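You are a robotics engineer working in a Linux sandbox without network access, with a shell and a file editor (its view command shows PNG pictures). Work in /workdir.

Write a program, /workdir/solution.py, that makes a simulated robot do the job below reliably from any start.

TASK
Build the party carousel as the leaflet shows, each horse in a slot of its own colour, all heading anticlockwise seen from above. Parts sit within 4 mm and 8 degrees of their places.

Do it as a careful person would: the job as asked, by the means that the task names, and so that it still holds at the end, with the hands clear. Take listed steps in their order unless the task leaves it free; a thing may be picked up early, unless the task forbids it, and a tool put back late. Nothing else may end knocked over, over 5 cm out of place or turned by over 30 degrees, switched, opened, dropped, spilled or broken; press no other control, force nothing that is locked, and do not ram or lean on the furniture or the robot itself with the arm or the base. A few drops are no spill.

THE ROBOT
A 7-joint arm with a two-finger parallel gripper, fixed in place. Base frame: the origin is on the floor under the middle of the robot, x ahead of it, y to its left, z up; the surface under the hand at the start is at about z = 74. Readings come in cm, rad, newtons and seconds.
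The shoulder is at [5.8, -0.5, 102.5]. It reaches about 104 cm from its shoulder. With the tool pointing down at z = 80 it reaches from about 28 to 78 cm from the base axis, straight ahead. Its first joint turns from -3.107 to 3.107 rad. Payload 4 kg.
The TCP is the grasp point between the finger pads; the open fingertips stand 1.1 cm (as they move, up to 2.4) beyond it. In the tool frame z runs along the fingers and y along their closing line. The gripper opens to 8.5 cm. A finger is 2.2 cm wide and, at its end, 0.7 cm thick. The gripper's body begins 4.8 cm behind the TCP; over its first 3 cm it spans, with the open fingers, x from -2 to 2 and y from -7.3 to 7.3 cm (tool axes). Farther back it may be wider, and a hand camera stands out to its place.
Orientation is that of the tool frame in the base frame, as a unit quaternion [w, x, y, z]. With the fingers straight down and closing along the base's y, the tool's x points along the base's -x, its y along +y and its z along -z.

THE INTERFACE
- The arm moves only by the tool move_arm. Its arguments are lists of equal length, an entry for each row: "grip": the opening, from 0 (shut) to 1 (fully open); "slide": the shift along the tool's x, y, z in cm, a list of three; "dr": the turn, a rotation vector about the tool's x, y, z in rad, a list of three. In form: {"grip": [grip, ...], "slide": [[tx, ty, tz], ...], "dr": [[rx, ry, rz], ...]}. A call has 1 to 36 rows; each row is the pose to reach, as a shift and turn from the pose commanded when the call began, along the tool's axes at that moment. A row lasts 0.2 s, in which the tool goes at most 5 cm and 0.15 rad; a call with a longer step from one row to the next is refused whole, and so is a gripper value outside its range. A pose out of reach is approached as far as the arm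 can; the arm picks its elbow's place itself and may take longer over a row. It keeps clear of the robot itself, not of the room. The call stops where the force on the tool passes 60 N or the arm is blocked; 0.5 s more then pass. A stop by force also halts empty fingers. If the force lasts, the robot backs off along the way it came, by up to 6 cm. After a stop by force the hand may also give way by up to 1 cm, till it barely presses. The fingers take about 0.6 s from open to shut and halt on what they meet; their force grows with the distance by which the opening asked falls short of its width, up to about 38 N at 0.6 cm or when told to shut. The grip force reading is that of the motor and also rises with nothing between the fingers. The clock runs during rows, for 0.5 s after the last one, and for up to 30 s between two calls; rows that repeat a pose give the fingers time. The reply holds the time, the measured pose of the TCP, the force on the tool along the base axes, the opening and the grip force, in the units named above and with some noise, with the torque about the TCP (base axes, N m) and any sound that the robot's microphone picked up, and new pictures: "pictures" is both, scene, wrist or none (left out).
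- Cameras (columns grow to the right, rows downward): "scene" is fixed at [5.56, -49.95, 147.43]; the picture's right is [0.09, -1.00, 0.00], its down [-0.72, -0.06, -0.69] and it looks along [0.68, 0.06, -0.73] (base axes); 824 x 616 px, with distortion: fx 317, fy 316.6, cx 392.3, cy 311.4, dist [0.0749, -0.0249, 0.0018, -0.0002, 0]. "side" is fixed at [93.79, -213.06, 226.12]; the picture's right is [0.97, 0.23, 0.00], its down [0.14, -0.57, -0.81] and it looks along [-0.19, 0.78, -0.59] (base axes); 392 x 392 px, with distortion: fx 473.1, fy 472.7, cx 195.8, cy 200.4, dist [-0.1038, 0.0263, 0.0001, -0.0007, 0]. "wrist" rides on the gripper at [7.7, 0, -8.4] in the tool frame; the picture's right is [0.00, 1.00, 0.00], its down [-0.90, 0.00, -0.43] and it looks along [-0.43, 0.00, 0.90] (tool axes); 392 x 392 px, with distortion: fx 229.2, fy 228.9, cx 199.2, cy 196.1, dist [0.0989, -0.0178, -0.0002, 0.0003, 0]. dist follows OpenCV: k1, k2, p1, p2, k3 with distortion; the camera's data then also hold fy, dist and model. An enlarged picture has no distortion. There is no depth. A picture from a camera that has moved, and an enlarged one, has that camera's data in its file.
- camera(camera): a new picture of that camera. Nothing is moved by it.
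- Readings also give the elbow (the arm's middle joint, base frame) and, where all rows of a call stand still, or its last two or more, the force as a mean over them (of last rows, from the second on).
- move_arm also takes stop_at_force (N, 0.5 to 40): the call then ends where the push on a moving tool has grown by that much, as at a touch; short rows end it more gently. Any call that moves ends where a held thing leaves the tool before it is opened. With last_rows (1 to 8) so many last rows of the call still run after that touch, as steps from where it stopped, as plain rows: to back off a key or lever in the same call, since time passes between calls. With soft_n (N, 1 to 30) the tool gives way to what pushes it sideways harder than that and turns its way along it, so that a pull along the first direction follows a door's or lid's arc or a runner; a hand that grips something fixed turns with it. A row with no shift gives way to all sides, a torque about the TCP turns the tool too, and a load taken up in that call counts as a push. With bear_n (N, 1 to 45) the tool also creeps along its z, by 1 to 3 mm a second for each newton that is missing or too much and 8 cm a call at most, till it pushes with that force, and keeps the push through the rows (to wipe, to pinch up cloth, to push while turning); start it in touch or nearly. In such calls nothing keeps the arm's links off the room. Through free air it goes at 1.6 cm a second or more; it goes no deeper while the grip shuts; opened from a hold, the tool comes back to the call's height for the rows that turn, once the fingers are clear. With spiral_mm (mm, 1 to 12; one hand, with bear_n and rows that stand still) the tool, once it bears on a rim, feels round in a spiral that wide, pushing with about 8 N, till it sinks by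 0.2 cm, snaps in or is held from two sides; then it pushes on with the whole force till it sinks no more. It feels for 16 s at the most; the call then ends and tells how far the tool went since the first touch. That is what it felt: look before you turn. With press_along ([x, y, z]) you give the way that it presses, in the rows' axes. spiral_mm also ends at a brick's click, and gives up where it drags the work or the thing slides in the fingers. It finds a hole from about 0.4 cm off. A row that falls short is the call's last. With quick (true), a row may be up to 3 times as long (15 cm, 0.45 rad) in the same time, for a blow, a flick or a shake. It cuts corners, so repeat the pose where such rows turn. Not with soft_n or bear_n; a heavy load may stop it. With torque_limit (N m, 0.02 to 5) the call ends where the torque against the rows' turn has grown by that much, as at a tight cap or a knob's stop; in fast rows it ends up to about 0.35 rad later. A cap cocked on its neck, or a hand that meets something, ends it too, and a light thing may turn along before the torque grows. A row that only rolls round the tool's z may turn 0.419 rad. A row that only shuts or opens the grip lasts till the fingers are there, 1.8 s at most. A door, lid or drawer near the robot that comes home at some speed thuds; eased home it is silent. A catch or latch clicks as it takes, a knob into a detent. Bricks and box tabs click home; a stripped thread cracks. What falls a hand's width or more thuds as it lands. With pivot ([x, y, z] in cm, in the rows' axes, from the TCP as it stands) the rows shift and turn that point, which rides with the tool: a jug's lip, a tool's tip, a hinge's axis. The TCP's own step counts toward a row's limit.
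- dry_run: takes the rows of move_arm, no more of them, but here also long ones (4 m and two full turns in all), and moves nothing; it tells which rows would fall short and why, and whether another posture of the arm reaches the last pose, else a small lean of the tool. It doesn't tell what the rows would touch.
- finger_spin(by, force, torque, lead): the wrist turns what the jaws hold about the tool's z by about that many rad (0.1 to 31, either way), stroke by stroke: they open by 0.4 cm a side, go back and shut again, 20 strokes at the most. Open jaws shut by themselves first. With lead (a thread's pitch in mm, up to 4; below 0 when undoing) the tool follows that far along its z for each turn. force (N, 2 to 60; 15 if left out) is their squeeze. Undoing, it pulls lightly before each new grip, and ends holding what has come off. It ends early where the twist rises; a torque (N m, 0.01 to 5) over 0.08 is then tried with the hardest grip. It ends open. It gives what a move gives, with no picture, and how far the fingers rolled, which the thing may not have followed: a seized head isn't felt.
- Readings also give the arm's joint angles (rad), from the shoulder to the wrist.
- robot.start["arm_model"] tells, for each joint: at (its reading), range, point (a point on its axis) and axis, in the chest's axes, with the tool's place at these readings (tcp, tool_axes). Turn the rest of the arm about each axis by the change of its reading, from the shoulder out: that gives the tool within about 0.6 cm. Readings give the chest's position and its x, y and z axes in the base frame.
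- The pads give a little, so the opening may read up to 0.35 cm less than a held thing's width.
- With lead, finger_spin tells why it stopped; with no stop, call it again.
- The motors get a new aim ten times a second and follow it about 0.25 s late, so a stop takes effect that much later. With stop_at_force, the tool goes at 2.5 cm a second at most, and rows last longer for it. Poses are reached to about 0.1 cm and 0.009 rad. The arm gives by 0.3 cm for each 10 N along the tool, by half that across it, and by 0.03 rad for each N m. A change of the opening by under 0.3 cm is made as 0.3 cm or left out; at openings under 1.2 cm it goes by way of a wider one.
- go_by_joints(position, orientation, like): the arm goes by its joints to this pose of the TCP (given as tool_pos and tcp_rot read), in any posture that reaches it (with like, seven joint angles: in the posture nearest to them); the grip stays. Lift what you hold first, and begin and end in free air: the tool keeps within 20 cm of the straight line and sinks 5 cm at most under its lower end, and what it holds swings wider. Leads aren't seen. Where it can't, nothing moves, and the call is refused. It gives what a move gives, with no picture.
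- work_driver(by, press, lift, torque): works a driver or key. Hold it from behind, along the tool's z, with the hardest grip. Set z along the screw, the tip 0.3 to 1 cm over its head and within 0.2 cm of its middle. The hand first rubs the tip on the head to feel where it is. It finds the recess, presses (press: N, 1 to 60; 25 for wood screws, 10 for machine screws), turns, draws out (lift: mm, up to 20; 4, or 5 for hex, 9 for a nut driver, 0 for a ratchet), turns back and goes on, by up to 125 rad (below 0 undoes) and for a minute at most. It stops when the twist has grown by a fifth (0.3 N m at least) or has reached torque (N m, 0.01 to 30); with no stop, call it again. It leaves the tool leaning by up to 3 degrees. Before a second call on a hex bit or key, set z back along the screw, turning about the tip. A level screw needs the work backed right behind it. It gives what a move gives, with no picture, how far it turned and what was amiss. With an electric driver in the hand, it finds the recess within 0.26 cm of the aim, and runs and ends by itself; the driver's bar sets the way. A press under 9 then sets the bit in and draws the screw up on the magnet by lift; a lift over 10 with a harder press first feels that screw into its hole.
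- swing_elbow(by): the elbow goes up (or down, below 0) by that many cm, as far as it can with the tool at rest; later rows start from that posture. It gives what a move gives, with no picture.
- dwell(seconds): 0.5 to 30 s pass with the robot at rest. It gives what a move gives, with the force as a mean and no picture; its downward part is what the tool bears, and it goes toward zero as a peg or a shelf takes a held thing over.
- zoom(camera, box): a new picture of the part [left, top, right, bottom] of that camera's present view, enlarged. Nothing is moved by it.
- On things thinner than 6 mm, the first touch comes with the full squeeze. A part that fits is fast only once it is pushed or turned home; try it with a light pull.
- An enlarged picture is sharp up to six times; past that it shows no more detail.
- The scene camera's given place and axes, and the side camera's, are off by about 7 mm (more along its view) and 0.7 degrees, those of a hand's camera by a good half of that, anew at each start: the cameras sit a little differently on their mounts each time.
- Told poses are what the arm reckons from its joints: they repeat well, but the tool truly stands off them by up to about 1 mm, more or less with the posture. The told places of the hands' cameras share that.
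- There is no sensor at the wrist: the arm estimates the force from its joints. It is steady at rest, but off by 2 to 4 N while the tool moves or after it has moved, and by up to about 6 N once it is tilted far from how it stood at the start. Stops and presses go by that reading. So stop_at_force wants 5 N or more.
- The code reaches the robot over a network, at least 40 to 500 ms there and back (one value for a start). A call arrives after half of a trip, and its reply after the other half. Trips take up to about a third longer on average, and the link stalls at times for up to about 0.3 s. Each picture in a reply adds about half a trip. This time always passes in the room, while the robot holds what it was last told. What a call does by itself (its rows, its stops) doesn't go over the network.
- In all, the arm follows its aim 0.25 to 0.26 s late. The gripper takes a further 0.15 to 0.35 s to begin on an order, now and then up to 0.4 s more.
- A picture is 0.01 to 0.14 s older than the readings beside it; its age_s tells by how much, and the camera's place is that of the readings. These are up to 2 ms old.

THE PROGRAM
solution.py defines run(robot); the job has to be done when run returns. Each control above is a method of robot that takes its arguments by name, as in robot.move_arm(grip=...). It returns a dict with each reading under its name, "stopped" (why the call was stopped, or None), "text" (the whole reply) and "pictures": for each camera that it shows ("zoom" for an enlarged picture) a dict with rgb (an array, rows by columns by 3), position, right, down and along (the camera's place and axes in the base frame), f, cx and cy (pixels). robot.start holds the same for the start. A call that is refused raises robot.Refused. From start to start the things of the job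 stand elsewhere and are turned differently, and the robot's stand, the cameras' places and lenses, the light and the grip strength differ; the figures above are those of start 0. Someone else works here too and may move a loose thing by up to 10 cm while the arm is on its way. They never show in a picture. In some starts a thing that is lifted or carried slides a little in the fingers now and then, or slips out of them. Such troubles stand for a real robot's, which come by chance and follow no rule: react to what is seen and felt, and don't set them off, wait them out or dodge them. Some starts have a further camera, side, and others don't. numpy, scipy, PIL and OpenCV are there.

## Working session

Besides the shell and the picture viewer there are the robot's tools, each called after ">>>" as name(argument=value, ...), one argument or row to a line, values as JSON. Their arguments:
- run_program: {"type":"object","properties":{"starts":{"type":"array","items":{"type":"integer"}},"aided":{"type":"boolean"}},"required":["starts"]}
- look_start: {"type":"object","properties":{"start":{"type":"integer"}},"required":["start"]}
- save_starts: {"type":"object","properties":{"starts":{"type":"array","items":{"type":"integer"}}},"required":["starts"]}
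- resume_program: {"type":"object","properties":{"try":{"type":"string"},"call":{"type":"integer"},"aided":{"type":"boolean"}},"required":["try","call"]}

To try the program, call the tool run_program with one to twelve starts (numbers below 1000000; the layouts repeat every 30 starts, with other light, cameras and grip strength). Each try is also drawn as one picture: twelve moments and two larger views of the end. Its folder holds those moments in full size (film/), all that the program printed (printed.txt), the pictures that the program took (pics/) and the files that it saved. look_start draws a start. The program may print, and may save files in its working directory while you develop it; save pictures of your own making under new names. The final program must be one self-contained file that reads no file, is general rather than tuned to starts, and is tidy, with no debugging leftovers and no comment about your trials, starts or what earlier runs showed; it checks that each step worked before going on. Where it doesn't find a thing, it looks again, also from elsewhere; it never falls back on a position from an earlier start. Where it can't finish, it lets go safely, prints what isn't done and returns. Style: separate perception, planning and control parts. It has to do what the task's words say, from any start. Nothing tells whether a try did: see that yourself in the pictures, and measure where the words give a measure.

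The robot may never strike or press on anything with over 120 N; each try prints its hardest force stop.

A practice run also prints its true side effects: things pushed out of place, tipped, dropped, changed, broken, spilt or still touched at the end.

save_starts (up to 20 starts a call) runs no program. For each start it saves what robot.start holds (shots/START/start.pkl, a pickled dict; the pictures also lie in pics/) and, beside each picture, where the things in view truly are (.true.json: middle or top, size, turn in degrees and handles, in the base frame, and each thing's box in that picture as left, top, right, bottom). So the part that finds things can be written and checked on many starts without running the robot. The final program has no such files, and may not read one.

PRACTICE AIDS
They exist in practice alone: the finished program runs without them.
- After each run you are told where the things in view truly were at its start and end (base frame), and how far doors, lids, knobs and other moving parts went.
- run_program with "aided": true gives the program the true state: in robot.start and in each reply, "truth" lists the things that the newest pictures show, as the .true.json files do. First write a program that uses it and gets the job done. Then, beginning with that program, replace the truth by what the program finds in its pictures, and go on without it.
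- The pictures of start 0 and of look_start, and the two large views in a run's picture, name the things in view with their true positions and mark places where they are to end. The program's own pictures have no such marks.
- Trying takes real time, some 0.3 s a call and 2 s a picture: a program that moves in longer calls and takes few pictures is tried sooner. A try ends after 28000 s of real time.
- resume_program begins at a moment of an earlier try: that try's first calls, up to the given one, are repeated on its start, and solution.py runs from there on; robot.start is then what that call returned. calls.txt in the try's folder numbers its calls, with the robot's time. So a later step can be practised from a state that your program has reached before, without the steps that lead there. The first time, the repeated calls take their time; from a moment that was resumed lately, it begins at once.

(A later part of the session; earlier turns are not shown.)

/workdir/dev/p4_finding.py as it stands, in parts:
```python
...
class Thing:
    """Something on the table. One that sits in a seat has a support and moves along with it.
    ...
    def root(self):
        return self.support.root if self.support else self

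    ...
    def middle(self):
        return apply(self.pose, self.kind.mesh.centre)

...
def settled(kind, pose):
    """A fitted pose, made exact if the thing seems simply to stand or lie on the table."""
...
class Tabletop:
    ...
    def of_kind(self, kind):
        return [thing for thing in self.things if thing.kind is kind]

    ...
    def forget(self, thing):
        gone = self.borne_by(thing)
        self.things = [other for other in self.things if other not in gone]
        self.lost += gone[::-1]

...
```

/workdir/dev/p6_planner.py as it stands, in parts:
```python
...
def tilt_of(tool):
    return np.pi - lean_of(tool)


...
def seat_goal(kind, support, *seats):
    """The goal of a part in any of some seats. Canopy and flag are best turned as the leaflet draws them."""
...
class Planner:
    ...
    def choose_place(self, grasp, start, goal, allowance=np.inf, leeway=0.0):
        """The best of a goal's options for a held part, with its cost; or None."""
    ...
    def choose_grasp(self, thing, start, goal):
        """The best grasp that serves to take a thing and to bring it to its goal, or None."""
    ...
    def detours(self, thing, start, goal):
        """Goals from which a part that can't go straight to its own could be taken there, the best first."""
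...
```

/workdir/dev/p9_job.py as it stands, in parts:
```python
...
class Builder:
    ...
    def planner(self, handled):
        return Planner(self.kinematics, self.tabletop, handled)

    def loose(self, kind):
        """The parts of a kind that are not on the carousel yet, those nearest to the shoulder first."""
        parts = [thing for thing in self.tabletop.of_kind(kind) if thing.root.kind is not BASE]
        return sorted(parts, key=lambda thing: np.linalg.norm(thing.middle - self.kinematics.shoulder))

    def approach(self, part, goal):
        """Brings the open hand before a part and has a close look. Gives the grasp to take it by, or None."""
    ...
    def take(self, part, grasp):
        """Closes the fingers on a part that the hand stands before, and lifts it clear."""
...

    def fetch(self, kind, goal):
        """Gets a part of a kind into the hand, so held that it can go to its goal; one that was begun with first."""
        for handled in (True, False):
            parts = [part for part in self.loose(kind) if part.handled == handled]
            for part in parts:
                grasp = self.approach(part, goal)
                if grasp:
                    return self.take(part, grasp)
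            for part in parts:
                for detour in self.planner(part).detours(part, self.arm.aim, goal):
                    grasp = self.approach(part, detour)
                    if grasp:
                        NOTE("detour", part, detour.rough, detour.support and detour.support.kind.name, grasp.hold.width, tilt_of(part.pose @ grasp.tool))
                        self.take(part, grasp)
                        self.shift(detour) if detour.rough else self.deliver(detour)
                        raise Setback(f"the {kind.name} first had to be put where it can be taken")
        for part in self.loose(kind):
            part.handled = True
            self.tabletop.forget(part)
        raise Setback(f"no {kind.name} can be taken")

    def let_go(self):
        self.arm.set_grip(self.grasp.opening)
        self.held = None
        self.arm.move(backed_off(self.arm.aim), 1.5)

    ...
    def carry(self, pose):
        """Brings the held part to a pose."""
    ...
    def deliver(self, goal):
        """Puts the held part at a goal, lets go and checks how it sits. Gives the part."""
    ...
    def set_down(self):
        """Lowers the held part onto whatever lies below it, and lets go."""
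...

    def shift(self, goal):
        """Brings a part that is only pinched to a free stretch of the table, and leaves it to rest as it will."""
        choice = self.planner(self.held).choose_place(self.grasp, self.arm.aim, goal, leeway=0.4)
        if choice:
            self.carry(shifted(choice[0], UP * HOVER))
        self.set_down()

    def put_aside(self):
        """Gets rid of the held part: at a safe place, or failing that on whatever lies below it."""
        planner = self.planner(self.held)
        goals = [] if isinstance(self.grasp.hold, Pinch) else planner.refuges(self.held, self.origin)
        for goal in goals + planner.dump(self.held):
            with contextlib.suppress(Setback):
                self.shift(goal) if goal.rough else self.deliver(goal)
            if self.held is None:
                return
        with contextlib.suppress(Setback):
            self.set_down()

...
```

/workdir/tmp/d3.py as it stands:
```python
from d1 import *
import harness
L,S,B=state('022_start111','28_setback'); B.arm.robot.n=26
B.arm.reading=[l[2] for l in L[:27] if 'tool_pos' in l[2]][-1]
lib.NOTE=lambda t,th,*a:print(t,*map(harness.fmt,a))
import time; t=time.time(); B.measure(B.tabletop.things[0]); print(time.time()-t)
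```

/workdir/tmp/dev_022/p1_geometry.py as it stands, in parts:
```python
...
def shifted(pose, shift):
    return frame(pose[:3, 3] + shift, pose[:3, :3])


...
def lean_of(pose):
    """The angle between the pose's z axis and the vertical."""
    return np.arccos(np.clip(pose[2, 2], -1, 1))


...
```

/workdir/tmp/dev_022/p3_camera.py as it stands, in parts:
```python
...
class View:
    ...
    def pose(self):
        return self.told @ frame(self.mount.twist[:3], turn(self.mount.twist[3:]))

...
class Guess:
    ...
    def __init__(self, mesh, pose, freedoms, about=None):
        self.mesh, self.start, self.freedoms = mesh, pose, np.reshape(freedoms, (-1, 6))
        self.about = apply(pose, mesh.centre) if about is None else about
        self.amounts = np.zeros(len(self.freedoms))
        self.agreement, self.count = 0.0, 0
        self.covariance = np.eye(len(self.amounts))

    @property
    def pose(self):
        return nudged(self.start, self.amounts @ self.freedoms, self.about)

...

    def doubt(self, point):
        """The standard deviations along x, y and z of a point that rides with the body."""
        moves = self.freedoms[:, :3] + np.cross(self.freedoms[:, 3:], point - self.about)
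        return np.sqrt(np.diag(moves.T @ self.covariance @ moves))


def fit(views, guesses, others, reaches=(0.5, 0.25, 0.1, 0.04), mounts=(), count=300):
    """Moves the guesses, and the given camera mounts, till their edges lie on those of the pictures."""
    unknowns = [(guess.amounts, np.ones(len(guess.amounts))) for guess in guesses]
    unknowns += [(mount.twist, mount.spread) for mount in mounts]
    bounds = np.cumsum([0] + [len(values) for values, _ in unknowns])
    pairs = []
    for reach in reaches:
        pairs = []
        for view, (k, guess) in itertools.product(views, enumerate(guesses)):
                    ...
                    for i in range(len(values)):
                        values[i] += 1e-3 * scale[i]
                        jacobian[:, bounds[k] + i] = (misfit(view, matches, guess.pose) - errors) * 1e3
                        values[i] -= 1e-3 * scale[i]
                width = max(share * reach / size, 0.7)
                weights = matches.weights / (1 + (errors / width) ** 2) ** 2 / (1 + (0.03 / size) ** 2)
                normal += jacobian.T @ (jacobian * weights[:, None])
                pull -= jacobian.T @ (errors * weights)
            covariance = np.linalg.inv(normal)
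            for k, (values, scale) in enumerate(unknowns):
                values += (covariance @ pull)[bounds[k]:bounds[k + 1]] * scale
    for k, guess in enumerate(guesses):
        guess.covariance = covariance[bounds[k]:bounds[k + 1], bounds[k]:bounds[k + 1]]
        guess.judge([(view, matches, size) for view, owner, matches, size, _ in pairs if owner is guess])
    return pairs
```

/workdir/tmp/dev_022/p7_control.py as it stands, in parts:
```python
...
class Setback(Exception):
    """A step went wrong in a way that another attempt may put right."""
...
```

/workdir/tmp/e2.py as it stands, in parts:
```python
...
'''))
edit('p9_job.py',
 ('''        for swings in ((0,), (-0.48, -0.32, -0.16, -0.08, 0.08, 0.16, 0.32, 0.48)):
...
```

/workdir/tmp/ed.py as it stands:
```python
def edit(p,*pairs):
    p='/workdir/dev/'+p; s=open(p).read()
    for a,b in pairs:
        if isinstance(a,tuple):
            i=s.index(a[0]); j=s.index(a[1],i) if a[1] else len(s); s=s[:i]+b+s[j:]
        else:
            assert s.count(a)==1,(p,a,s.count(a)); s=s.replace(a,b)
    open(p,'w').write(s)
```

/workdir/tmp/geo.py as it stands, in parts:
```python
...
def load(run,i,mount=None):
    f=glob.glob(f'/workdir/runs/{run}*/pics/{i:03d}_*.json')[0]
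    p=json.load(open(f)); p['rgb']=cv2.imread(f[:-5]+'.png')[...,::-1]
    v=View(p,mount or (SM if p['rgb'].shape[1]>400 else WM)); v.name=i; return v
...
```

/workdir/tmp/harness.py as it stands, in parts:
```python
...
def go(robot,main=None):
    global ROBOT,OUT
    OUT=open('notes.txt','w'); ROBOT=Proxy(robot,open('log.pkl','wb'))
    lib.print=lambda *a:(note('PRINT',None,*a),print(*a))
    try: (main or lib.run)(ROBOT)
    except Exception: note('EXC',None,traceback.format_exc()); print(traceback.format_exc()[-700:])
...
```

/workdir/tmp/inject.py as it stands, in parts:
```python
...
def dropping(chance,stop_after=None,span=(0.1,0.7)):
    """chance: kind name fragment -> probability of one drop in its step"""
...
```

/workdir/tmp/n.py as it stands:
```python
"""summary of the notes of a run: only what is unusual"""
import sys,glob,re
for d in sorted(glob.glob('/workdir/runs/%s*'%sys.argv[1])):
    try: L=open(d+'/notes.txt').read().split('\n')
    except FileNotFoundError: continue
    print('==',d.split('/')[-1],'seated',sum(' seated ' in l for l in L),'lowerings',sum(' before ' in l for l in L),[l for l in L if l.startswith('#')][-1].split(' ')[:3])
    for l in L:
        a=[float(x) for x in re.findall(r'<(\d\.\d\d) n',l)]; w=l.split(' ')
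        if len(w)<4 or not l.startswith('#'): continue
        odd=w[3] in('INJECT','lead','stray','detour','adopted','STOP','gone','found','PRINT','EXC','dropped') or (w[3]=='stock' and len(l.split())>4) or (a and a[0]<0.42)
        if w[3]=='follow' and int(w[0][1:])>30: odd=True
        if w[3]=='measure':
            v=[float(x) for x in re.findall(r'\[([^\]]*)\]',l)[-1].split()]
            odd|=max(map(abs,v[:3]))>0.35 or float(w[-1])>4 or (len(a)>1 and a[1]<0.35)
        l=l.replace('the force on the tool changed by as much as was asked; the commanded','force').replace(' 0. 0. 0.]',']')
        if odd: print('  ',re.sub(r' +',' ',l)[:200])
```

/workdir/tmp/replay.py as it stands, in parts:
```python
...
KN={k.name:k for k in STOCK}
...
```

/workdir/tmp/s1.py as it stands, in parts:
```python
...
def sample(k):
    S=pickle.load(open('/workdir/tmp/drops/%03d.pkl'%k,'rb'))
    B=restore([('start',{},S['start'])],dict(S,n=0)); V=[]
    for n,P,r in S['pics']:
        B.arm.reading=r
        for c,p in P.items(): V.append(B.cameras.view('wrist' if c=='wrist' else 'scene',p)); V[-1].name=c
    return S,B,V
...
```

```bash
cd /workdir/tmp; cat > s7.py <<'EOF'
from s1 import *
import os
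for k in eval(sys.argv[1]):
    if not os.path.exists('drops/pose%03d.npy'%k): continue
    S,B,V=sample(k); kind=KN[S['kind']]; W=B.tabletop; p0=np.load('drops/pose%03d.npy'%k); part=Thing(kind,settled(kind,p0)); 
    goal=None
    for kd,sup,seat in STEPS:
        if kd is kind:
            s=W.of_kind(sup); 
            s=s[0] if s and s[0].root.kind is BASE else Thing(sup,shifted(W.things[0].pose,UP*{DECK:11.85,COLUMN:1.9,POST:13.75,CANOPY:18}[sup]),W.things[0])
            if all(gap(o.pose,s.pose@seat.pose)[0]>1 for o in W.things): goal=seat_goal(kind,s,seat); break
    if goal is None: continue
    W.things.append(part); P=B.planner(part); t0=time.time(); out=[]
    d=lambda g:'-' if g is None else 'w%.1f+%.1f/t%d'%(g.hold.width,g.opening-g.hold.width,57.3*tilt_of(part.pose@g.tool))
    g=P.choose_grasp(part,B.arm.aim,goal); out.append(d(g))
    if g is None:
        for x in P.detours(part,B.arm.aim,goal):
            g=P.choose_grasp(part,B.arm.aim,x)
            if g: out.append(('dump' if x.rough else 'stall' if x.support else 'stand' if lean_of(x.options[0][0])<.5 else 'park')+' '+d(g)); break
        else: out.append('NONE')
    print(k,kind.name[:6],'z%.1f t%d%s'%(part.middle[2]-74,lean_of(part.pose)*57.3,'' if part.pose is p0 else ' snap'),' | '.join(out),'%.0fs'%(time.time()-t0),flush=True)
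EOF
(OMP_NUM_THREADS=1 timeout 570 python3 s7.py "range(0,84,2)" > o1.txt 2>&1 & OMP_NUM_THREADS=1 timeout 570 python3 s7.py "range(1,84,2)" > o2.txt 2>&1; wait); sort -n o1.txt o2.txt | paste - - | column -t -s$'\t'
```

```text
bash: column: command not found
```

```bash
cd /workdir/tmp; sort -n o1.txt o2.txt | paste - - 
```

```text
0 blue h z5.6 t0 w0.7+1.8/t0 0s	1 pink h z0.7 t85 - | dump w2.9+1.8/t0 29s
2 blue h z3.1 t56 w0.6+1.8/t18 0s	3 green  z6.3 t0 w0.7+1.8/t0 0s
9 flag z0.7 t90 snap w1.8+1.8/t13 0s	10 pink h z6.4 t0 w0.7+1.8/t0 0s
11 green  z3.4 t69 w0.6+1.8/t39 0s	12 pink h z1.5 t74 - | dump w5.8+1.8/t0 23s
13 blue h z1.0 t81 - | dump w2.9+1.8/t14 25s	14 green  z0.8 t98 - | park w0.7+1.1/t11 11s
15 jar z2.1 t0 snap w3.4+1.8/t0 0s	16 jar z1.7 t90 snap w3.4+1.1/t25 1s
17 jar z1.7 t90 snap w3.4+1.8/t22 0s	18 flag z0.7 t90 snap - | park w1.8+1.8/t15 1s
19 blue h z1.7 t76 - | stand w0.7+1.8/t25 18s	20 green  z5.1 t126 - | dump w0.6+1.8/t14 26s
22 green  z2.0 t69 - | dump w5.8+1.8/t0 22s	23 jar z1.7 t90 snap w3.4+1.8/t0 0s
24 jar z1.9 t81 w3.4+1.8/t1 0s	25 jar z2.1 t0 snap w3.4+1.8/t0 0s
26 flag z0.7 t90 snap - | park w1.8+1.8/t30 1s	27 column z1.8 t90 snap w3.6+1.8/t11 2s
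28 pink h z6.4 t0 w0.7+1.8/t0 0s	29 blue h z6.4 t0 w0.7+1.8/t0 0s
30 green  z1.7 t86 w0.7+1.8/t29 0s	31 pink h z0.9 t89 w0.7+0.6/t30 0s
32 blue h z1.0 t79 - | dump w5.8+1.8/t0 21s	33 green  z1.0 t78 - | dump w5.8+1.8/t8 22s
34 deck z1.0 t0 snap w4.0+1.8/t0 0s	35 jar z2.0 t68 w3.4+1.8/t1 0s
36 jar z2.1 t0 snap w3.4+1.8/t0 0s	37 jar z1.7 t90 snap w3.4+1.8/t45 0s
38 jar z2.1 t0 snap w3.4+1.8/t7 0s	39 post z1.8 t90 snap - | dump w6.9+1.1/t42 14s
40 canopy z4.3 t18 w3.2+1.8/t18 0s	41 flag z0.7 t90 snap w1.8+1.8/t13 0s
42 blue h z5.6 t0 w0.7+1.8/t0 0s	43 pink h z1.2 t99 - | park w0.7+1.8/t9 3s
44 jar z2.1 t0 snap w3.4+1.8/t0 0s	46 canopy z2.2 t0 snap w3.2+1.8/t0 0s
47 flag z0.7 t90 snap w1.8+1.8/t15 0s	48 pink h z6.4 t0 w0.7+1.8/t0 0s
49 green  z6.4 t0 w0.7+1.8/t0 0s	50 blue h z2.1 t67 - | stand w0.7+1.8/t2 19s
51 green  z0.3 t90 snap w0.7+1.1/t0 0s	53 jar z1.7 t90 snap w3.4+1.8/t11 1s
54 jar z2.1 t0 snap w3.4+1.8/t0 0s	55 jar z2.1 t0 snap w3.4+1.8/t0 0s
57 post z18.4 t28 w3.6+1.8/t28 0s	61 deck z6.5 t35 w4.0+1.8/t20 0s
63 jar z2.1 t0 snap w3.4+1.8/t0 0s	64 jar z2.1 t0 snap w3.4+1.8/t0 0s
65 jar z2.1 t0 snap w3.4+1.8/t0 0s	67 canopy z2.2 t0 snap w3.2+1.8/t0 0s
68 flag z0.7 t90 snap w1.8+1.8/t0 0s	69 pink h z0.3 t90 snap - | park w0.7+1.8/t0 4s
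70 blue h z0.3 t90 snap - | park w0.7+0.6/t0 2s	71 green  z6.3 t0 w0.7+1.8/t0 0s
73 blue h z2.9 t98 - | dump w1.4+1.8/t9 22s	74 green  z1.6 t105 - | park w0.7+1.1/t15 3s
75 jar z2.1 t0 snap w3.4+1.8/t0 0s	76 jar z2.1 t0 snap w3.4+1.8/t0 0s
77 flag z0.7 t90 snap w1.8+1.8/t13 0s	78 green  z3.2 t86 - | NONE 22s
79 jar z1.7 t90 snap w3.4+1.8/t0 0s	80 jar z2.1 t0 snap w3.4+1.8/t0 0s
81 jar z1.7 t90 snap w3.4+1.8/t7 0s	82 canopy z20.2 t0 w3.2+1.8/t0 0s
83 flag z0.7 t90 snap w1.8+1.8/t7 0s	
```

```bash
cd /workdir/tmp; cat > e3.py <<'EOF'
from ed import edit
edit('p9_job.py',
 (('    def fetch(','    def let_go('),'''    def fetch(self, kind, goal):
        """Gets a part of a kind into the hand, so held that it can go to its goal; one that was begun with first."""
        for handled in (True, False):
            parts = [part for part in self.loose(kind) if part.handled == handled]
            if any(self.pick_up(part, goal) for part in parts):
                return
            for part in parts:
                for detour in self.planner(part).detours(part, self.arm.aim, goal):
                    if self.pick_up(part, detour):
                        NOTE("detour", part, detour.rough, detour.support and detour.support.kind.name, self.grasp.hold.width, tilt_of(part.pose @ self.grasp.tool))
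                        self.leave_at(detour)
                        raise Setback(f"the {kind.name} first had to be put where it can be taken")
        for part in self.loose(kind):
            part.handled = True
            self.tabletop.forget(part)
        raise Setback(f"no {kind.name} can be taken")

'''),
 ('''    def fetch(self, kind, goal):''','''    def pick_up(self, part, goal):
        """Takes a part, if it can be so held that it can go to a goal. Tells whether it can."""
        grasp = self.approach(part, goal)
        if grasp:
            self.take(part, grasp)
        return grasp is not None

    def fetch(self, kind, goal):'''),
 (('    def shift(','    def put_aside('),'''    def leave_at(self, goal):
        """Leaves the held part at a goal; at a rough one, to rest as it will."""
        if not goal.rough:
            self.deliver(goal)
            return
        choice = self.planner(self.held).choose_place(self.grasp, self.arm.aim, goal, leeway=0.4)
        if choice:
            self.carry(shifted(choice[0], UP * HOVER))
        self.set_down()

'''),
 ("self.shift(goal) if goal.rough else self.deliver(goal)","self.leave_at(goal)"))
edit('p3_camera.py',
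 ("        self.covariance = np.eye(len(self.amounts))\n",""),
 (("    def doubt(","def fit("),"\n"),
 ('''            covariance = np.linalg.inv(normal)
            for k, (values, scale) in enumerate(unknowns):
                values += (covariance @ pull)[bounds[k]:bounds[k + 1]] * scale
    for k, guess in enumerate(guesses):
        guess.covariance = covariance[bounds[k]:bounds[k + 1], bounds[k]:bounds[k + 1]]
''','''            step = np.linalg.solve(normal, pull)
            for k, (values, scale) in enumerate(unknowns):
                values += step[bounds[k]:bounds[k + 1]] * scale
    for guess in guesses:
'''),
 ('''if owner is guess])
    return pairs
''','''if owner is guess])
'''))
EOF
python3 e3.py; sed -n 250,275p ../dev/p3_camera.py; grep -n "= fit(" ../dev/*.py; OMP_NUM_THREADS=1 python3 d3.py; cat > ../solution.py <<'EOF'
import sys; sys.path.insert(0,'/workdir/tmp')
import harness, inject
def run(robot): harness.go(robot, inject.dropping({'horse':0.4},7))
EOF
```

```text
    def pose(self):
        return nudged(self.start, self.amounts @ self.freedoms, self.about)

    def judge(self, findings):
        """Notes how many edge points were sought and, colour by colour alike, what share was found."""
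        found, colours = [np.zeros(0, bool)], [np.zeros((0, 2), int)]
        for view, matches, size in findings:
            telling = matches.colours[:, 0] != matches.colours[:, 1]
            close = np.abs(misfit(view, matches, self.pose)) < max(1.0, 0.05 / size)
            found.append((close & (matches.weights > 0.15))[telling])
            colours.append(matches.colours[telling])
        found, colours = np.concatenate(found), np.concatenate(colours)
        groups = [found[(colours == colour).any(1)] for colour in np.unique(self.mesh.colours)]
        weights = np.array([min(len(group), 20) for group in groups])
        self.count = len(found)
        shares = [group.mean() if len(group) else 0 for group in groups]
        self.agreement = weights @ shares / max(weights.sum(), 12)


def fit(views, guesses, others, reaches=(0.5, 0.25, 0.1, 0.04), mounts=(), count=300):
    """Moves the guesses, and the given camera mounts, till their edges lie on those of the pictures."""
    unknowns = [(guess.amounts, np.ones(len(guess.amounts))) for guess in guesses]
    unknowns += [(mount.twist, mount.spread) for mount in mounts]
    bounds = np.cumsum([0] + [len(values) for values, _ in unknowns])
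    pairs = []
    for reach in reaches:
measure <0.58 n327 [-0.01 -0.03  0.03  1.32  0.16  0.02]> <0.70 n467 [0.04 0.04 0.01 0.   0.   0.  ]> [-0.94 -0.17 -1.81] 3.50
1.9361906051635742
```

>>> run_program(
  starts=[110,111,112,113,114,115],
  aided=true,
)

```text
start 110: the program ran to its end; ended at 1703 s after 602 calls; force stops 0; side effects: carousel horse6 on the floor; picture: runs/023_start110/film.png
truly, at the start (base frame, cm): carousel base middle [45.3, 13.0, 75.8], turned -90.0 degrees; pink horse middle [44.6, 40.9, 79.6], turned -89.0 degrees; blue horse middle [38.1, 49.8, 79.6], turned -89.0 degrees; green horse middle [38.3, 31.8, 79.6], turned -89.0 degrees; pink horse middle [44.7, 31.9, 79.6], turned -89.0 degrees; blue horse middle [44.5, 49.9, 79.6], turned -89.0 degrees; green horse middle [38.2, 40.8, 79.6], turned -89.0 degrees; striped column middle [60.6, 16.5, 81.0], turned 102.0 degrees; carousel deck middle [46.3, -12.9, 74.9], turned 170.0 degrees; favour jar middle [68.4, 25.5, 76.1], turned 101.0 degrees; favour jar middle [60.3, 57.3, 76.1], turned -9.0 degrees; favour jar middle [43.3, 66.3, 76.1], turned 112.0 degrees; favour jar middle [46.0, 57.2, 76.1], turned -89.0 degrees; upper post middle [80.5, -11.4, 77.4], turned -124.0 degrees; striped canopy middle [56.4, 38.4, 76.2], turned -97.0 degrees; carousel flag middle [72.7, -8.5, 77.0], turned -105.0 degrees
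truly, at the end (base frame, cm): carousel base middle [45.3, 13.0, 75.8], turned -90.0 degrees; pink horse middle [45.3, 5.6, 80.4], turned 0.0 degrees; blue horse middle [38.9, 16.7, 80.4], turned -120.0 degrees; green horse middle [38.8, 9.4, 80.4], turned -60.0 degrees; pink horse middle [45.3, 20.4, 80.4], turned -180.0 degrees; blue horse middle [51.7, 9.3, 80.4], turned 60.0 degrees; green horse middle [27.3, 17.4, 0.3], turned 86.0 degrees; striped column middle [45.3, 13.1, 82.8], turned 89.0 degrees; carousel deck middle [46.3, -12.9, 74.9], turned 170.0 degrees; favour jar middle [68.4, 25.5, 76.1], turned 101.0 degrees; favour jar middle [60.3, 57.3, 76.1], turned -9.0 degrees; favour jar middle [43.3, 66.3, 76.1], turned 112.0 degrees; favour jar middle [46.0, 57.2, 76.1], turned -89.0 degrees; upper post middle [80.5, -11.4, 77.4], turned -124.0 degrees; striped canopy middle [56.4, 38.4, 76.2], turned -97.0 degrees; carousel flag middle [72.7, -8.5, 77.0], turned -105.0 degrees
Setback: the pink horse slipped out of the fingers.
Setback: the pink horse slipped out of the fingers.
Setback: the blue horse slipped out of the fingers.
Setback: the blue horse first had to be put where it can be taken.
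Setback: the blue horse slipped out of the fingers.
Setback: the blue horse slipped out of the fingers.
Setback: the green horse slipped out of the fingers.
Giving up: no green horse is to be found.
Not done: green horse on the base.

start 111: the program ran to its end; ended at 1515 s after 580 calls; force stops 0; side effects: none; picture: runs/023_start111/film.png
truly, at the start (base frame, cm): carousel base middle [45.3, 24.0, 75.8], turned -45.0 degrees; pink horse middle [22.7, 41.4, 79.6], turned -44.0 degrees; blue horse middle [11.7, 43.1, 79.6], turned -44.0 degrees; green horse middle [24.6, 30.5, 79.6], turned -44.0 degrees; pink horse middle [29.1, 35.0, 79.6], turned -44.0 degrees; blue horse middle [16.2, 47.7, 79.6], turned -44.0 degrees; green horse middle [18.2, 36.8, 79.6], turned -44.0 degrees; striped column middle [69.2, 31.2, 81.0], turned 89.0 degrees; carousel deck middle [62.3, 1.1, 74.9], turned -115.0 degrees; favour jar middle [18.5, 64.2, 76.1], turned -156.0 degrees; favour jar middle [32.0, 55.3, 76.1], turned 47.0 degrees; favour jar middle [23.4, 53.6, 76.1], turned -120.0 degrees; favour jar middle [6.0, 51.8, 76.1], turned 86.0 degrees; upper post middle [78.9, 27.1, 77.4], turned -126.0 degrees; striped canopy middle [37.1, 44.9, 76.2], turned -45.0 degrees; carousel flag middle [84.5, 14.8, 77.0], turned 16.0 degrees
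truly, at the end (base frame, cm): carousel base middle [45.3, 24.0, 75.8], turned -45.0 degrees; pink horse middle [50.5, 18.8, 80.4], turned 45.0 degrees; blue horse middle [66.6, -20.8, 74.3], turned 128.0 degrees; green horse middle [43.3, 16.9, 80.4], turned -15.0 degrees; pink horse middle [40.1, 29.3, 80.4], turned -135.0 degrees; blue horse middle [38.1, 22.2, 80.4], turned -75.0 degrees; green horse middle [18.1, 36.8, 79.6], turned -45.0 degrees; striped column middle [45.3, 24.0, 82.8], turned 135.0 degrees; carousel deck middle [62.3, 1.1, 74.9], turned -115.0 degrees; favour jar middle [18.5, 64.2, 76.1], turned -156.0 degrees; favour jar middle [32.0, 55.3, 76.1], turned 47.0 degrees; favour jar middle [23.4, 53.6, 76.1], turned -120.0 degrees; favour jar middle [6.0, 51.8, 76.1], turned 86.0 degrees; upper post middle [78.9, 27.1, 77.4], turned -126.0 degrees; striped canopy middle [37.1, 44.9, 76.2], turned -45.0 degrees; carousel flag middle [84.5, 14.8, 77.0], turned 16.0 degrees
Setback: the pink horse slipped out of the fingers.
Setback: the pink horse first had to be put where it can be taken.
Setback: the blue horse slipped out of the fingers.
Setback: the blue horse first had to be put where it can be taken.
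Setback: the pink horse slipped out of the fingers.
Giving up: no blue horse is to be found.
Not done: blue horse on the base, green horse on the base.

start 112: the program ran to its end; ended at 1253 s after 413 calls; force stops 0; side effects: none; picture: runs/023_start112/film.png
truly, at the start (base frame, cm): carousel base middle [54.9, 18.4, 75.8], turned -45.0 degrees; pink horse middle [34.1, 38.2, 79.6], turned -45.0 degrees; blue horse middle [23.2, 39.9, 79.6], turned -45.0 degrees; green horse middle [36.1, 27.3, 79.6], turned -45.0 degrees; pink horse middle [40.5, 31.8, 79.6], turned -45.0 degrees; blue horse middle [27.7, 44.5, 79.6], turned -45.0 degrees; green horse middle [29.6, 33.6, 79.6], turned -45.0 degrees; striped column middle [64.0, 35.8, 81.0], turned -58.0 degrees; carousel deck middle [72.0, -3.9, 74.9], turned -166.0 degrees; favour jar middle [35.2, 56.5, 76.1], turned -37.0 degrees; favour jar middle [38.7, 63.5, 76.1], turned -26.0 degrees; favour jar middle [16.4, 45.2, 76.1], turned -1.0 degrees; favour jar middle [43.8, 55.1, 76.1], turned 158.0 degrees; upper post middle [93.4, 13.9, 77.4], turned 38.0 degrees; striped canopy middle [48.8, 42.3, 76.2], turned -28.0 degrees; carousel flag middle [72.3, 29.7, 77.0], turned 14.0 degrees
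truly, at the end (base frame, cm): carousel base middle [54.9, 18.4, 75.8], turned -45.0 degrees; pink horse middle [60.2, 13.2, 80.4], turned 45.0 degrees; blue horse middle [47.8, 16.5, 80.4], turned -74.0 degrees; green horse middle [51.1, 15.5, 77.1], turned 41.0 degrees; pink horse middle [49.7, 23.6, 80.4], turned -135.0 degrees; blue horse middle [62.0, 20.4, 80.4], turned 105.0 degrees; green horse middle [53.0, 11.3, 80.4], turned -15.0 degrees; striped column middle [54.9, 18.4, 82.8], turned -45.0 degrees; carousel deck middle [72.0, -3.9, 74.9], turned -166.0 degrees; favour jar middle [35.2, 56.5, 76.1], turned -37.0 degrees; favour jar middle [38.7, 63.5, 76.1], turned -26.0 degrees; favour jar middle [16.4, 45.2, 76.1], turned -1.0 degrees; favour jar middle [43.8, 55.1, 76.1], turned 158.0 degrees; upper post middle [93.4, 13.9, 77.4], turned 38.0 degrees; striped canopy middle [48.8, 42.3, 76.2], turned -28.0 degrees; carousel flag middle [72.3, 29.7, 77.0], turned 14.0 degrees
Setback: the green horse slipped out of the fingers.
Setback: no green horse can be taken.
Setback: no green horse can be taken.
Setback: no green horse can be taken.
Setback: no green horse can be taken.
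Setback: no green horse can be taken.
Setback: no green horse can be taken.
Setback: no green horse can be taken.
Setback: no green horse can be taken.
Setback: no green horse can be taken.
Setback: no green horse can be taken.
Setback: no green horse can be taken.
Setback: no green horse can be taken.
Giving up: too many setbacks in one step.
Not done: green horse on the base.

start 113: the program ran to its end; ended at 1399 s after 479 calls; force stops 0; side effects: none; picture: runs/023_start113/film.png
truly, at the start (base frame, cm): carousel base middle [46.6, 18.8, 75.8], turned 49.0 degrees; pink horse middle [24.8, 38.1, 79.6], turned -41.0 degrees; blue horse middle [13.8, 39.2, 79.6], turned -41.0 degrees; green horse middle [27.4, 27.4, 79.6], turned -41.0 degrees; pink horse middle [31.6, 32.2, 79.6], turned -41.0 degrees; blue horse middle [18.0, 44.0, 79.6], turned -41.0 degrees; green horse middle [20.6, 33.3, 79.6], turned -41.0 degrees; striped column middle [63.3, 39.3, 81.0], turned 155.0 degrees; carousel deck middle [63.5, 0.6, 74.9], turned -44.0 degrees; favour jar middle [15.8, 60.1, 76.1], turned 172.0 degrees; favour jar middle [36.0, 63.2, 76.1], turned -93.0 degrees; favour jar middle [33.1, 55.8, 76.1], turned -88.0 degrees; favour jar middle [27.3, 50.4, 76.1], turned 151.0 degrees; upper post middle [84.3, 16.8, 77.4], turned 108.0 degrees; striped canopy middle [39.6, 45.2, 76.2], turned -42.0 degrees; carousel flag middle [62.6, 29.1, 77.0], turned 57.0 degrees
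truly, at the end (base frame, cm): carousel base middle [46.6, 18.8, 75.8], turned 49.0 degrees; pink horse middle [41.7, 13.2, 80.4], turned -41.0 degrees; blue horse middle [44.2, 25.8, 80.4], turned -161.0 degrees; green horse middle [39.3, 20.2, 80.4], turned -101.0 degrees; pink horse middle [51.4, 24.3, 80.4], turned 139.0 degrees; blue horse middle [49.0, 11.8, 80.4], turned 19.0 degrees; green horse middle [53.8, 17.3, 80.4], turned 79.0 degrees; striped column middle [46.5, 18.8, 82.8], turned 139.0 degrees; carousel deck middle [63.5, 0.6, 74.9], turned -44.0 degrees; favour jar middle [15.8, 60.1, 76.1], turned 172.0 degrees; favour jar middle [36.0, 63.2, 76.1], turned -93.0 degrees; favour jar middle [33.1, 55.8, 76.1], turned -88.0 degrees; favour jar middle [27.3, 50.4, 76.1], turned 151.0 degrees; upper post middle [84.3, 16.8, 77.4], turned 108.0 degrees; striped canopy middle [39.6, 45.2, 76.2], turned -42.0 degrees; carousel flag middle [62.6, 29.1, 77.0], turned 57.0 degrees
Setback: the blue horse slipped out of the fingers.
Setback: the blue horse first had to be put where it can be taken.
Setback: the fingers did not close properly on the blue horse.
Setback: the blue horse first had to be put where it can be taken.
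Setback: the blue horse first had to be put where it can be taken.
The carousel is built.

start 114: the program ran to its end; ended at 694 s after 296 calls; force stops 0; side effects: none; picture: runs/023_start114/film.png
truly, at the start (base frame, cm): carousel base middle [46.9, 18.0, 75.8], turned -51.0 degrees; pink horse middle [26.8, 38.3, 79.6], turned -48.0 degrees; blue horse middle [16.0, 40.8, 79.6], turned -48.0 degrees; green horse middle [28.0, 27.4, 79.6], turned -48.0 degrees; pink horse middle [32.8, 31.6, 79.6], turned -48.0 degrees; blue horse middle [20.8, 45.1, 79.6], turned -48.0 degrees; green horse middle [22.0, 34.1, 79.6], turned -48.0 degrees; striped column middle [88.5, 22.4, 81.0], turned 160.0 degrees; carousel deck middle [65.5, 0.2, 74.9], turned -135.0 degrees; favour jar middle [29.5, 56.4, 76.1], turned 156.0 degrees; favour jar middle [21.5, 61.2, 76.1], turned 98.0 degrees; favour jar middle [27.7, 47.4, 76.1], turned 31.0 degrees; favour jar middle [5.7, 50.5, 76.1], turned 93.0 degrees; upper post middle [80.7, 20.6, 77.4], turned -59.0 degrees; striped canopy middle [41.9, 41.9, 76.2], turned -41.0 degrees; carousel flag middle [67.7, 32.1, 77.0], turned 16.0 degrees
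truly, at the end (base frame, cm): carousel base middle [46.9, 18.0, 75.8], turned -51.0 degrees; pink horse middle [51.5, 12.3, 80.4], turned 39.0 degrees; blue horse middle [39.6, 16.9, 80.4], turned -81.0 degrees; green horse middle [44.2, 11.2, 80.4], turned -22.0 degrees; pink horse middle [42.2, 23.8, 80.4], turned -141.0 degrees; blue horse middle [54.2, 19.1, 80.4], turned 98.0 degrees; green horse middle [49.5, 24.9, 80.4], turned 159.0 degrees; striped column middle [46.9, 18.1, 82.8], turned 128.0 degrees; carousel deck middle [65.5, 0.2, 74.9], turned -135.0 degrees; favour jar middle [29.5, 56.4, 76.1], turned 156.0 degrees; favour jar middle [21.5, 61.2, 76.1], turned 98.0 degrees; favour jar middle [27.7, 47.4, 76.1], turned 31.0 degrees; favour jar middle [5.7, 50.5, 76.1], turned 93.0 degrees; upper post middle [80.7, 20.6, 77.4], turned -59.0 degrees; striped canopy middle [41.9, 41.9, 76.2], turned -41.0 degrees; carousel flag middle [67.7, 32.1, 77.0], turned 16.0 degrees
Setback: the blue horse slipped out of the fingers.
Setback: the blue horse first had to be put where it can be taken.
Setback: the pink horse slipped out of the fingers.
Setback: the pink horse first had to be put where it can be taken.
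The carousel is built.

start 115: the program ran to its end; ended at 849 s after 349 calls; force stops 0; side effects: none; picture: runs/023_start115/film.png
truly, at the start (base frame, cm): carousel base middle [52.4, 19.0, 75.8], turned -136.0 degrees; pink horse middle [33.3, 38.2, 79.6], turned -41.0 degrees; blue horse middle [22.3, 39.2, 79.6], turned -41.0 degrees; green horse middle [36.0, 27.5, 79.6], turned -41.0 degrees; pink horse middle [40.2, 32.4, 79.6], turned -41.0 degrees; blue horse middle [26.5, 44.1, 79.6], turned -41.0 degrees; green horse middle [29.2, 33.3, 79.6], turned -41.0 degrees; striped column middle [67.3, 34.0, 81.0], turned 102.0 degrees; carousel deck middle [70.2, 2.8, 74.9], turned -129.0 degrees; favour jar middle [36.9, 46.0, 76.1], turned -5.0 degrees; favour jar middle [39.5, 55.4, 76.1], turned -148.0 degrees; favour jar middle [14.0, 51.1, 76.1], turned -138.0 degrees; favour jar middle [50.6, 54.5, 76.1], turned 33.0 degrees; upper post middle [80.8, 29.0, 77.4], turned -28.0 degrees; striped canopy middle [47.7, 41.4, 76.2], turned -45.0 degrees; carousel flag middle [86.9, 23.2, 77.0], turned -29.0 degrees
truly, at the end (base frame, cm): carousel base middle [52.4, 19.0, 75.8], turned -136.0 degrees; pink horse middle [57.7, 24.2, 80.4], turned 134.0 degrees; blue horse middle [50.6, 26.2, 80.4], turned -166.0 degrees; green horse middle [59.5, 17.0, 80.4], turned 74.0 degrees; pink horse middle [47.1, 13.9, 80.4], turned -46.0 degrees; blue horse middle [54.2, 11.9, 80.4], turned 14.0 degrees; green horse middle [45.3, 21.0, 80.4], turned -106.0 degrees; striped column middle [52.4, 19.1, 82.8], turned 134.0 degrees; carousel deck middle [70.2, 2.8, 74.9], turned -129.0 degrees; favour jar middle [36.9, 46.0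, 76.1], turned -5.0 degrees; favour jar middle [39.5, 55.4, 76.1], turned -148.0 degrees; favour jar middle [14.0, 51.1, 76.1], turned -138.0 degrees; favour jar middle [50.6, 54.5, 76.1], turned 33.0 degrees; upper post middle [80.8, 29.0, 77.4], turned -28.0 degrees; striped canopy middle [47.7, 41.4, 76.2], turned -45.0 degrees; carousel flag middle [86.9, 23.2, 77.0], turned -29.0 degrees
Setback: the green horse slipped out of the fingers.
Setback: the green horse first had to be put where it can be taken.
Setback: the fingers did not close properly on the green horse.
Setback: the green horse first had to be put where it can be taken.
Setback: the green horse first had to be put where it can be taken.
Setback: the green horse slipped out of the fingers.
The carousel is built.
```

```bash
cd /workdir/tmp; python3 n.py 023 | grep -v "found\|PRINT Setback: the .* slipped\|STOP stopped in row .*force" | cut -c1-150 | awk '!/no green horse can/' | head -150
```

```text
== 023_start110 seated 6 lowerings 6 ['#602', 't1702', 'c554']
   #51 t124 c17 INJECT 10 22
   #51 t124 c17 dropped pink horse [45.45 23.11 82.48][ 0.2 -0.1 -159. ] 0.00
   #61 t141 c32 lead pink horse 0.62 [45.71 25.44 74. ][ 0.5 -0.4 -140.4]
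   #71 t173 c45 stray pink horse 0.61 [45.68 25.49 73.92][ 0.2 0.3 -141.3]
   #146 t316 c50 INJECT 11 31
   #146 t316 c50 dropped pink horse [48.56 23.87 94.54][ -0.3 0.4 -49.1] 0.00
   #156 t335 c63 lead pink horse 0.57 [48.33 29.03 74. ][ 0.5 -0.4 -60.2]
   #166 t366 c77 stray pink horse 0.80 [48.3 29.02 74. ][ 0.3 -0.4 -61. ]
   #200 t450 c79 INJECT 24 36
   #200 t450 c79 dropped blue horse [53.04 17.15 82.55][ -0.1 -0.4 102.9] 0.00
   #210 t470 c91 lead blue horse 0.74 [56.26 23.67 74.26][-37.3 -76.9 111.7]
   #220 t500 c104 stray blue horse 0.71 [56.27 23.66 74.25][-37.3 -77. 111.6]
   #228 t548 c121 detour blue horse True None 1.40 0.00
   #232 t562 c121 PRINT Setback: the blue horse first had to be put where it can be taken.
   #242 t581 c133 lead blue horse 0.83 [ 62.53 -32.99 74.28][-69.2 -69.7 69.4]
   #252 t613 c146 stray blue horse 0.77 [ 62.53 -33.01 74.28][-69.2 -69.7 69.3]
   #262 t654 c147 STOP stopped in row 6: the held thing left the tool; the commanded pose is now the measured one [ 1.1 0.5 -1. ]
   #262 t654 c147 dropped blue horse [ 62.49 -33.04 87.99][-69.4 -69.2 69.7] 0.00
   #272 t671 c162 lead blue horse 0.84 [ 61.47 -31.83 74.27][-70. -68.4 68.1]
   #282 t706 c176 stray blue horse 0.78 [ 61.47 -31.82 74.28][-70. -68.5 68.1]
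   #291 t739 c177 STOP stopped in row 3: the held thing left the tool; the commanded pose is now the measured one [ 0.4 -0.7 0. ]
   #291 t739 c177 dropped blue horse [ 61.43 -31.84 81.09][-70. -68. 68.4] 0.00
   #301 t757 c191 lead blue horse 0.82 [ 61.08 -31.71 74.27][-70. -68.4 68.1]
   #311 t791 c204 stray blue horse 0.78 [ 61.08 -31.71 74.27][-70. -68.4 68. ]
   #343 t871 c206 INJECT 5 33
   #343 t871 c206 dropped green horse [41.11 37.7 85.5 ][ 0.5 -0.4 -111.6] 0.00
   #353 t888 c219 lead green horse 0.03 [38.13 50.12 74.98][ 0.4 -0.6 -89.2]
   #363 t917 c231 lead green horse 0.03 [44.79 32.21 74.99][-0.5 -0.2 91. ]
   #373 t947 c242 lead green horse 0.05 [44.64 41.23 74.99][ 0.2 0.1 -89.1]
   #383 t975 c252 lead green horse 0.04 [38.11 50.1 74.97][ 0.1 0. 90.9]
   #393 t1004 c264 lead green horse 0.02 [44.43 50.22 74.99][ -0.2 0. -89.1]
   #403 t1033 c273 lead green horse 0.04 [44.71 32.18 74.99][-0.2 0.3 91. ]
   #413 t1059 c283 lead green horse 0.07 [38.41 32.13 74.96][-0.4 -0.5 90.8]
   #423 t1087 c295 lead green horse 0.02 [44.43 50.22 74.99][ -0.2 0.1 -89.1]
   #433 t1116 c308 lead green horse 0.02 [44.43 50.23 74.99][ -0.2 0.1 -89.1]
   #443 t1147 c320 lead green horse 0.02 [44.44 50.22 75. ][ -0.2 0.1 -89.1]
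   #501 t1389 c442 lead green horse 0.15 [74.38 -8.91 74. ][ -0.2 0.1 -36.2]
   #511 t1421 c455 stray green horse 0.10 [ 56.21 -19.68 74.32][-59. -83.3 83.3]
   #521 t1451 c468 lead green horse 0.10 [ 78.52 -10.19 74.56][90. 27.4 25.7]
   #531 t1482 c480 lead green horse 0.09 [ 81.2 -13.25 74.51][89. 28.7 25. ]
   #541 t1512 c492 lead green horse 0.04 [44.73 32.24 74.99][-0.4 -0.6 90.6]
   #551 t1542 c503 lead green horse 0.02 [44.44 50.22 75. ][ -0.2 0.1 -89.1]
   #561 t1572 c514 lead green horse 0.03 [51.66 16.82 75.8 ][ 0.2 0. 120.1]
   #571 t1600 c524 lead green horse 0.08 [38.3 32.1 74.99][ -0.1 0.1 -89.2]
   #581 t1627 c534 lead green horse 0.04 [69.35 23.56 74.32][83.4 40. 40. ]
   #591 t1657 c545 lead green horse 0.02 [44.43 50.22 74.99][ -0.2 0.1 -89.1]
   #601 t1687 c554 lead green horse 0.05 [38.28 32.1 75.01][ -0.3 -0.2 -89.1]
   #602 t1702 c554 PRINT Not done: green horse on the base.
== 023_start111 seated 5 lowerings 5 ['#580', 't1515', 'c536']
   #51 t115 c21 INJECT 4 22
   #51 t115 c21 dropped pink horse [32.57 33.8 82.49][ 0.1 0.2 -72.9] 0.00
   #61 t132 c35 lead pink horse 0.78 [38.23 37.59 74.54][ 27.4 106.1 -134.3]
   #71 t162 c48 stray pink horse 0.75 [38.24 37.56 74.43][ 27.2 105.9 -134.9]
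   #79 t207 c71 detour pink horse True None 4.68 0.22
   #84 t222 c71 PRINT Setback: the pink horse first had to be put where it can be taken.
   #94 t239 c84 lead pink horse 0.72 [ 74.54 -14.12 74.04][-69.5 -68.7 67.9]
   #104 t270 c97 stray pink horse 0.62 [ 74.5 -14.12 74.01][-65.8 -68.7 67.3]
   #137 t343 c99 INJECT 6 26
   #137 t343 c99 dropped blue horse [20.12 40.09 88.47][ 0. 0.1 -51.6] 0.00
   #147 t360 c111 lead blue horse 0.49 [13.21 44.4 75.25][-35. 10.7 -69.4]
   #157 t387 c122 stray blue horse 0.51 [13.21 44.37 75.22][-35.1 10.4 -69.4]
   #165 t424 c136 detour blue horse True None 1.44 0.31
   #170 t441 c136 PRINT Setback: the blue horse first had to be put where it can be taken.
   #180 t458 c148 lead blue horse 0.09 [11.63 43.15 74.99][ 0. -0.3 -44.2]
   #190 t484 c160 lead blue horse 0.11 [ 58.34 11.72 101.05][-74.4 143.6 -74.5]
   #200 t512 c172 stray blue horse 0.16 [ 70.92 -16.57 74.44][ 87.1 -38.2 -37.8]
   #210 t539 c184 lead blue horse 0.11 [ 71.29 -16.32 74.36][ 85.2 -38.6 -37. ]
   #220 t566 c194 lead blue horse 0.19 [ 71.08 -17.05 74.41][ 85.7 -40. -39.7]
   #230 t591 c206 lead blue horse 0.08 [11.63 43.15 74.99][ 0. -0.3 -44.2]
   #240 t618 c220 lead blue horse 0.20 [ 66.03 -16.7 74. ][ 0. -0. -67.2]
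   #250 t647 c231 lead blue horse 0.17 [ 70.73 -16.21 74.46][ 84.6 -38.7 -31.5]
   #260 t673 c242 lead blue horse 0.15 [ 64.22 -23.27 74.32][-85.6 32.8 -32.8]
   #270 t698 c253 lead blue horse 0.05 [11.63 43.16 74.99][ 0.1 -0.3 -44.2]
   #280 t725 c264 lead blue horse 0.05 [11.58 43.07 75.02][ 0.6 0.7 135.9]
   #290 t751 c272 lead blue horse 0.08 [ 65.13 -23.05 74.32][-87.8 23.4 -23.4]
   #345 t844 c275 INJECT 3 31
   #345 t844 c275 dropped pink horse [22.69 41.35 93.45][ 0.1 -0.2 -44.5] 0.00
   #355 t861 c290 lead pink horse 0.51 [22.59 41.37 75.05][ 0.1 0. -46.3]
   #365 t890 c303 stray pink horse 0.51 [22.57 41.35 75.03][ -0.1 -0.1 -46.3]
   #449 t1141 c399 lead blue horse 0.09 [ 65.9 -15.38 74. ][ -0.1 -0.1 115.4]
   #459 t1168 c411 lead blue horse 0.08 [22.54 41.44 74.99][ -0.4 0.1 135.7]
   #469 t1194 c423 lead blue horse 0.16 [ 64.1 -23.21 74.32][-85.4 33.6 -33.6]
   #479 t1221 c434 lead blue horse 0.21 [ 70.24 -15.86 74.37][ -37.7 -104.9 104.9]
   #489 t1253 c447 stray blue horse 0.18 [ 71.03 -17.07 73.99][ 82.5 -38.7 -41. ]
   #499 t1283 c457 lead blue horse 0.07 [24.54 30.6 75. ][ -0.3 -0. 135.8]
   #509 t1308 c466 lead blue horse 0.11 [ 65.85 -16.28 74. ][ -0.1 -0.1 112.8]
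   #519 t1333 c479 lead blue horse 0.12 [ 71.08 -16.49 74.36][ 86.2 -38.2 -36.8]
   #529 t1363 c489 lead blue horse 0.08 [ 72.15 -17.52 74.32][-59.6 -82.6 82.6]
   #539 t1390 c500 lead blue horse 0.22 [ 71.07 -16.32 74.33][ 85.1 -35.4 -37.9]
   #549 t1421 c511 stray blue horse 0.12 [ 70.76 -16.46 74.51][ 90.2 -32. -34.4]
   #559 t1450 c518 lead blue horse 0.04 [16.1 47.7 75. ][ -0.5 0.1 135.8]
   #569 t1475 c528 lead blue horse 0.13 [ 70.87 -16.66 74.76][ 90.1 -37.4 -32.3]
   #579 t1502 c536 lead blue horse 0.10 [ 64.17 -22.42 74.32][-85.4 33.4 -33.4]
   #580 t1515 c536 PRINT Not done: blue horse on the base, green horse on the base.
== 023_start112 seated 6 lowerings 6 ['#413', 't1253', 'c607']
   #89 t166 c19 seated blue horse <0.40 n307 [-0.1 -0.01 -0.11 0.37 -0.13 -0.16]> <0.71 n387 [-0.02 -0.02 0. 0. 0. 0.02]> [-0.03 -0.07 -0.11][ 0.2 0.3
   #99 t186 c20 INJECT 15 22
   #99 t186 c20 dropped green horse [52.93 11.08 82.66][ -0.2 -0. -15.3] 0.00
   #109 t202 c34 lead green horse 0.49 [53.96 11.77 77.38][-83.9 -44.5 14.6]
   #119 t233 c49 stray green horse 0.50 [53.94 11.8 77.48][-84.4 -45.6 14.1]
   #202 t418 c103 lead green horse 0.47 [53.95 11.8 77.47][-84.4 -45.9 14.2]
   #212 t447 c119 stray green horse 0.46 [53.94 11.78 77.42][-84.2 -45.3 14.2]
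   #222 t493 c153 lead green horse 0.47 [53.95 11.78 77.41][-84.1 -45.4 14.3]
   #232 t525 c167 stray green horse 0.49 [53.94 11.78 77.43][-84.1 -45.2 14.2]
   #242 t571 c203 lead green horse 0.47 [53.96 11.78 77.42][-84.2 -45.7 14.4]
   #252 t604 c218 stray green horse 0.46 [53.94 11.78 77.44][-84.2 -45.4 14.1]
   #262 t651 c251 lead green horse 0.48 [53.95 11.8 77.45][-84.2 -45.5 14.4]
   #272 t681 c264 stray green horse 0.49 [53.94 11.77 77.44][-84.3 -45.5 14. ]
   #282 t727 c295 lead green horse 0.48 [53.96 11.78 77.42][-84.1 -45.5 14.3]
   #292 t756 c309 stray green horse 0.49 [53.95 11.78 77.44][-84.3 -45.4 14.1]
   #302 t803 c343 lead green horse 0.48 [53.96 11.79 77.42][-84.1 -45.6 14.3]
   #312 t833 c356 stray green horse 0.49 [53.94 11.78 77.44][-84.3 -45.4 14.1]
   #322 t879 c386 lead green horse 0.47 [53.95 11.78 77.42][-84.2 -45.4 14.3]
   #332 t909 c400 stray green horse 0.48 [53.94 11.77 77.44][-84.3 -45.4 14.1]
   #342 t955 c430 lead green horse 0.47 [53.96 11.78 77.43][-84.2 -45.7 14.3]
   #352 t985 c444 stray green horse 0.48 [53.94 11.78 77.44][-84.3 -45.5 14.1]
   #362 t1031 c478 lead green horse 0.45 [53.96 11.77 77.4 ][-84.2 -45.1 14.6]
   #372 t1061 c493 stray green horse 0.47 [53.94 11.78 77.45][-84.2 -45.4 14.1]
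   #382 t1107 c526 lead green horse 0.47 [53.96 11.8 77.45][-84.2 -45.8 14.3]
   #392 t1138 c540 stray green horse 0.48 [53.94 11.77 77.43][-84.2 -45.4 14.1]
   #402 t1184 c573 lead green horse 0.45 [53.95 11.78 77.41][-84.2 -45.1 14.6]
   #412 t1215 c587 stray green horse 0.46 [53.95 11.77 77.43][-84.3 -45.4 14.2]
   #412 t1215 c607 PRINT Giving up: too many setbacks in one step.
   #413 t1253 c607 PRINT Not done: green horse on the base.
== 023_start113 seated 8 lowerings 9 ['#479', 't1399', 'c403']
   #31 t108 c24 follow base <0.80 n194 [ 0.01 0.05 -0. 0. 0. 0.14]> [46.63 18.87 74.01][ 0. 0. 49.1] [46.64 18.92 74. ][ 0. 0. 49.2]
   #31 t108 c24 stock leaflet
   #150 t346 c31 INJECT 13 34
   #150 t346 c31 dropped blue horse [37.73 32.07 94.54][ 0. 0.3 -11.4] 0.00
   #160 t366 c44 lead blue horse 0.06 [27.5 27.51 74.97][ 0.1 0.5 -40.5]
   #170 t397 c58 lead blue horse 0.04 [31.68 32.19 74.98][ -0.7 0.5 139. ]
   #180 t431 c71 lead blue horse 0.09 [18.01 44. 74.99][ 0.2 -0.3 -40.7]
   #190 t463 c83 lead blue horse 0.06 [13.85 39.13 74.98][ -0.3 -0.7 -40.8]
   #200 t494 c94 lead blue horse 0.12 [43.37 68.24 86.2 ][103.3 140.2 25.7]
   #210 t526 c108 lead blue horse 0.09 [13.85 39.15 74.98][ -0.9 0.1 139.3]
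   #220 t560 c119 lead blue horse 0.08 [18.02 44.02 74.99][ 0.3 -0.4 -40.7]
   #230 t590 c130 lead blue horse 0.04 [13.82 39.13 74.99][ -0.5 0.2 139.3]
   #240 t623 c141 lead blue horse 0.10 [13.86 39.15 74.98][ -0.9 0.1 139.3]
   #250 t654 c152 lead blue horse 0.11 [13.86 39.16 74.98][ -1. 0. 139.3]
   #260 t684 c165 lead blue horse 0.10 [13.86 39.16 74.98][ -1. -0. 139.3]
   #317 t940 c295 lead blue horse 0.72 [30.35 37.19 77.01][ 92.8 -36.4 -5.9]
   #327 t974 c307 stray blue horse 0.76 [30.37 37.22 77.09][ 93.3 -36.9 -5.8]
   #335 t1025 c332 detour blue horse True None 1.40 0.31
   #339 t1038 c332 PRINT Setback: the blue horse first had to be put where it can be taken.
   #347 t1058 c342 lead blue horse 0.73 [ 4.93 57.34 74.53][90.3 0.5 0. ]
   #355 t1087 c352 stray blue horse 0.76 [ 4.95 57.48 74.31][90.2 0.1 0.3]
   #364 t1129 c363 PRINT Setback: the fingers did not close properly on the blue horse.
   #372 t1148 c374 lead blue horse 0.75 [11.3 57.11 74.52][90.3 -0.3 -0.6]
   #382 t1181 c386 stray blue horse 0.83 [11.33 57.23 74.31][90.2 -0.5 -0.4]
```

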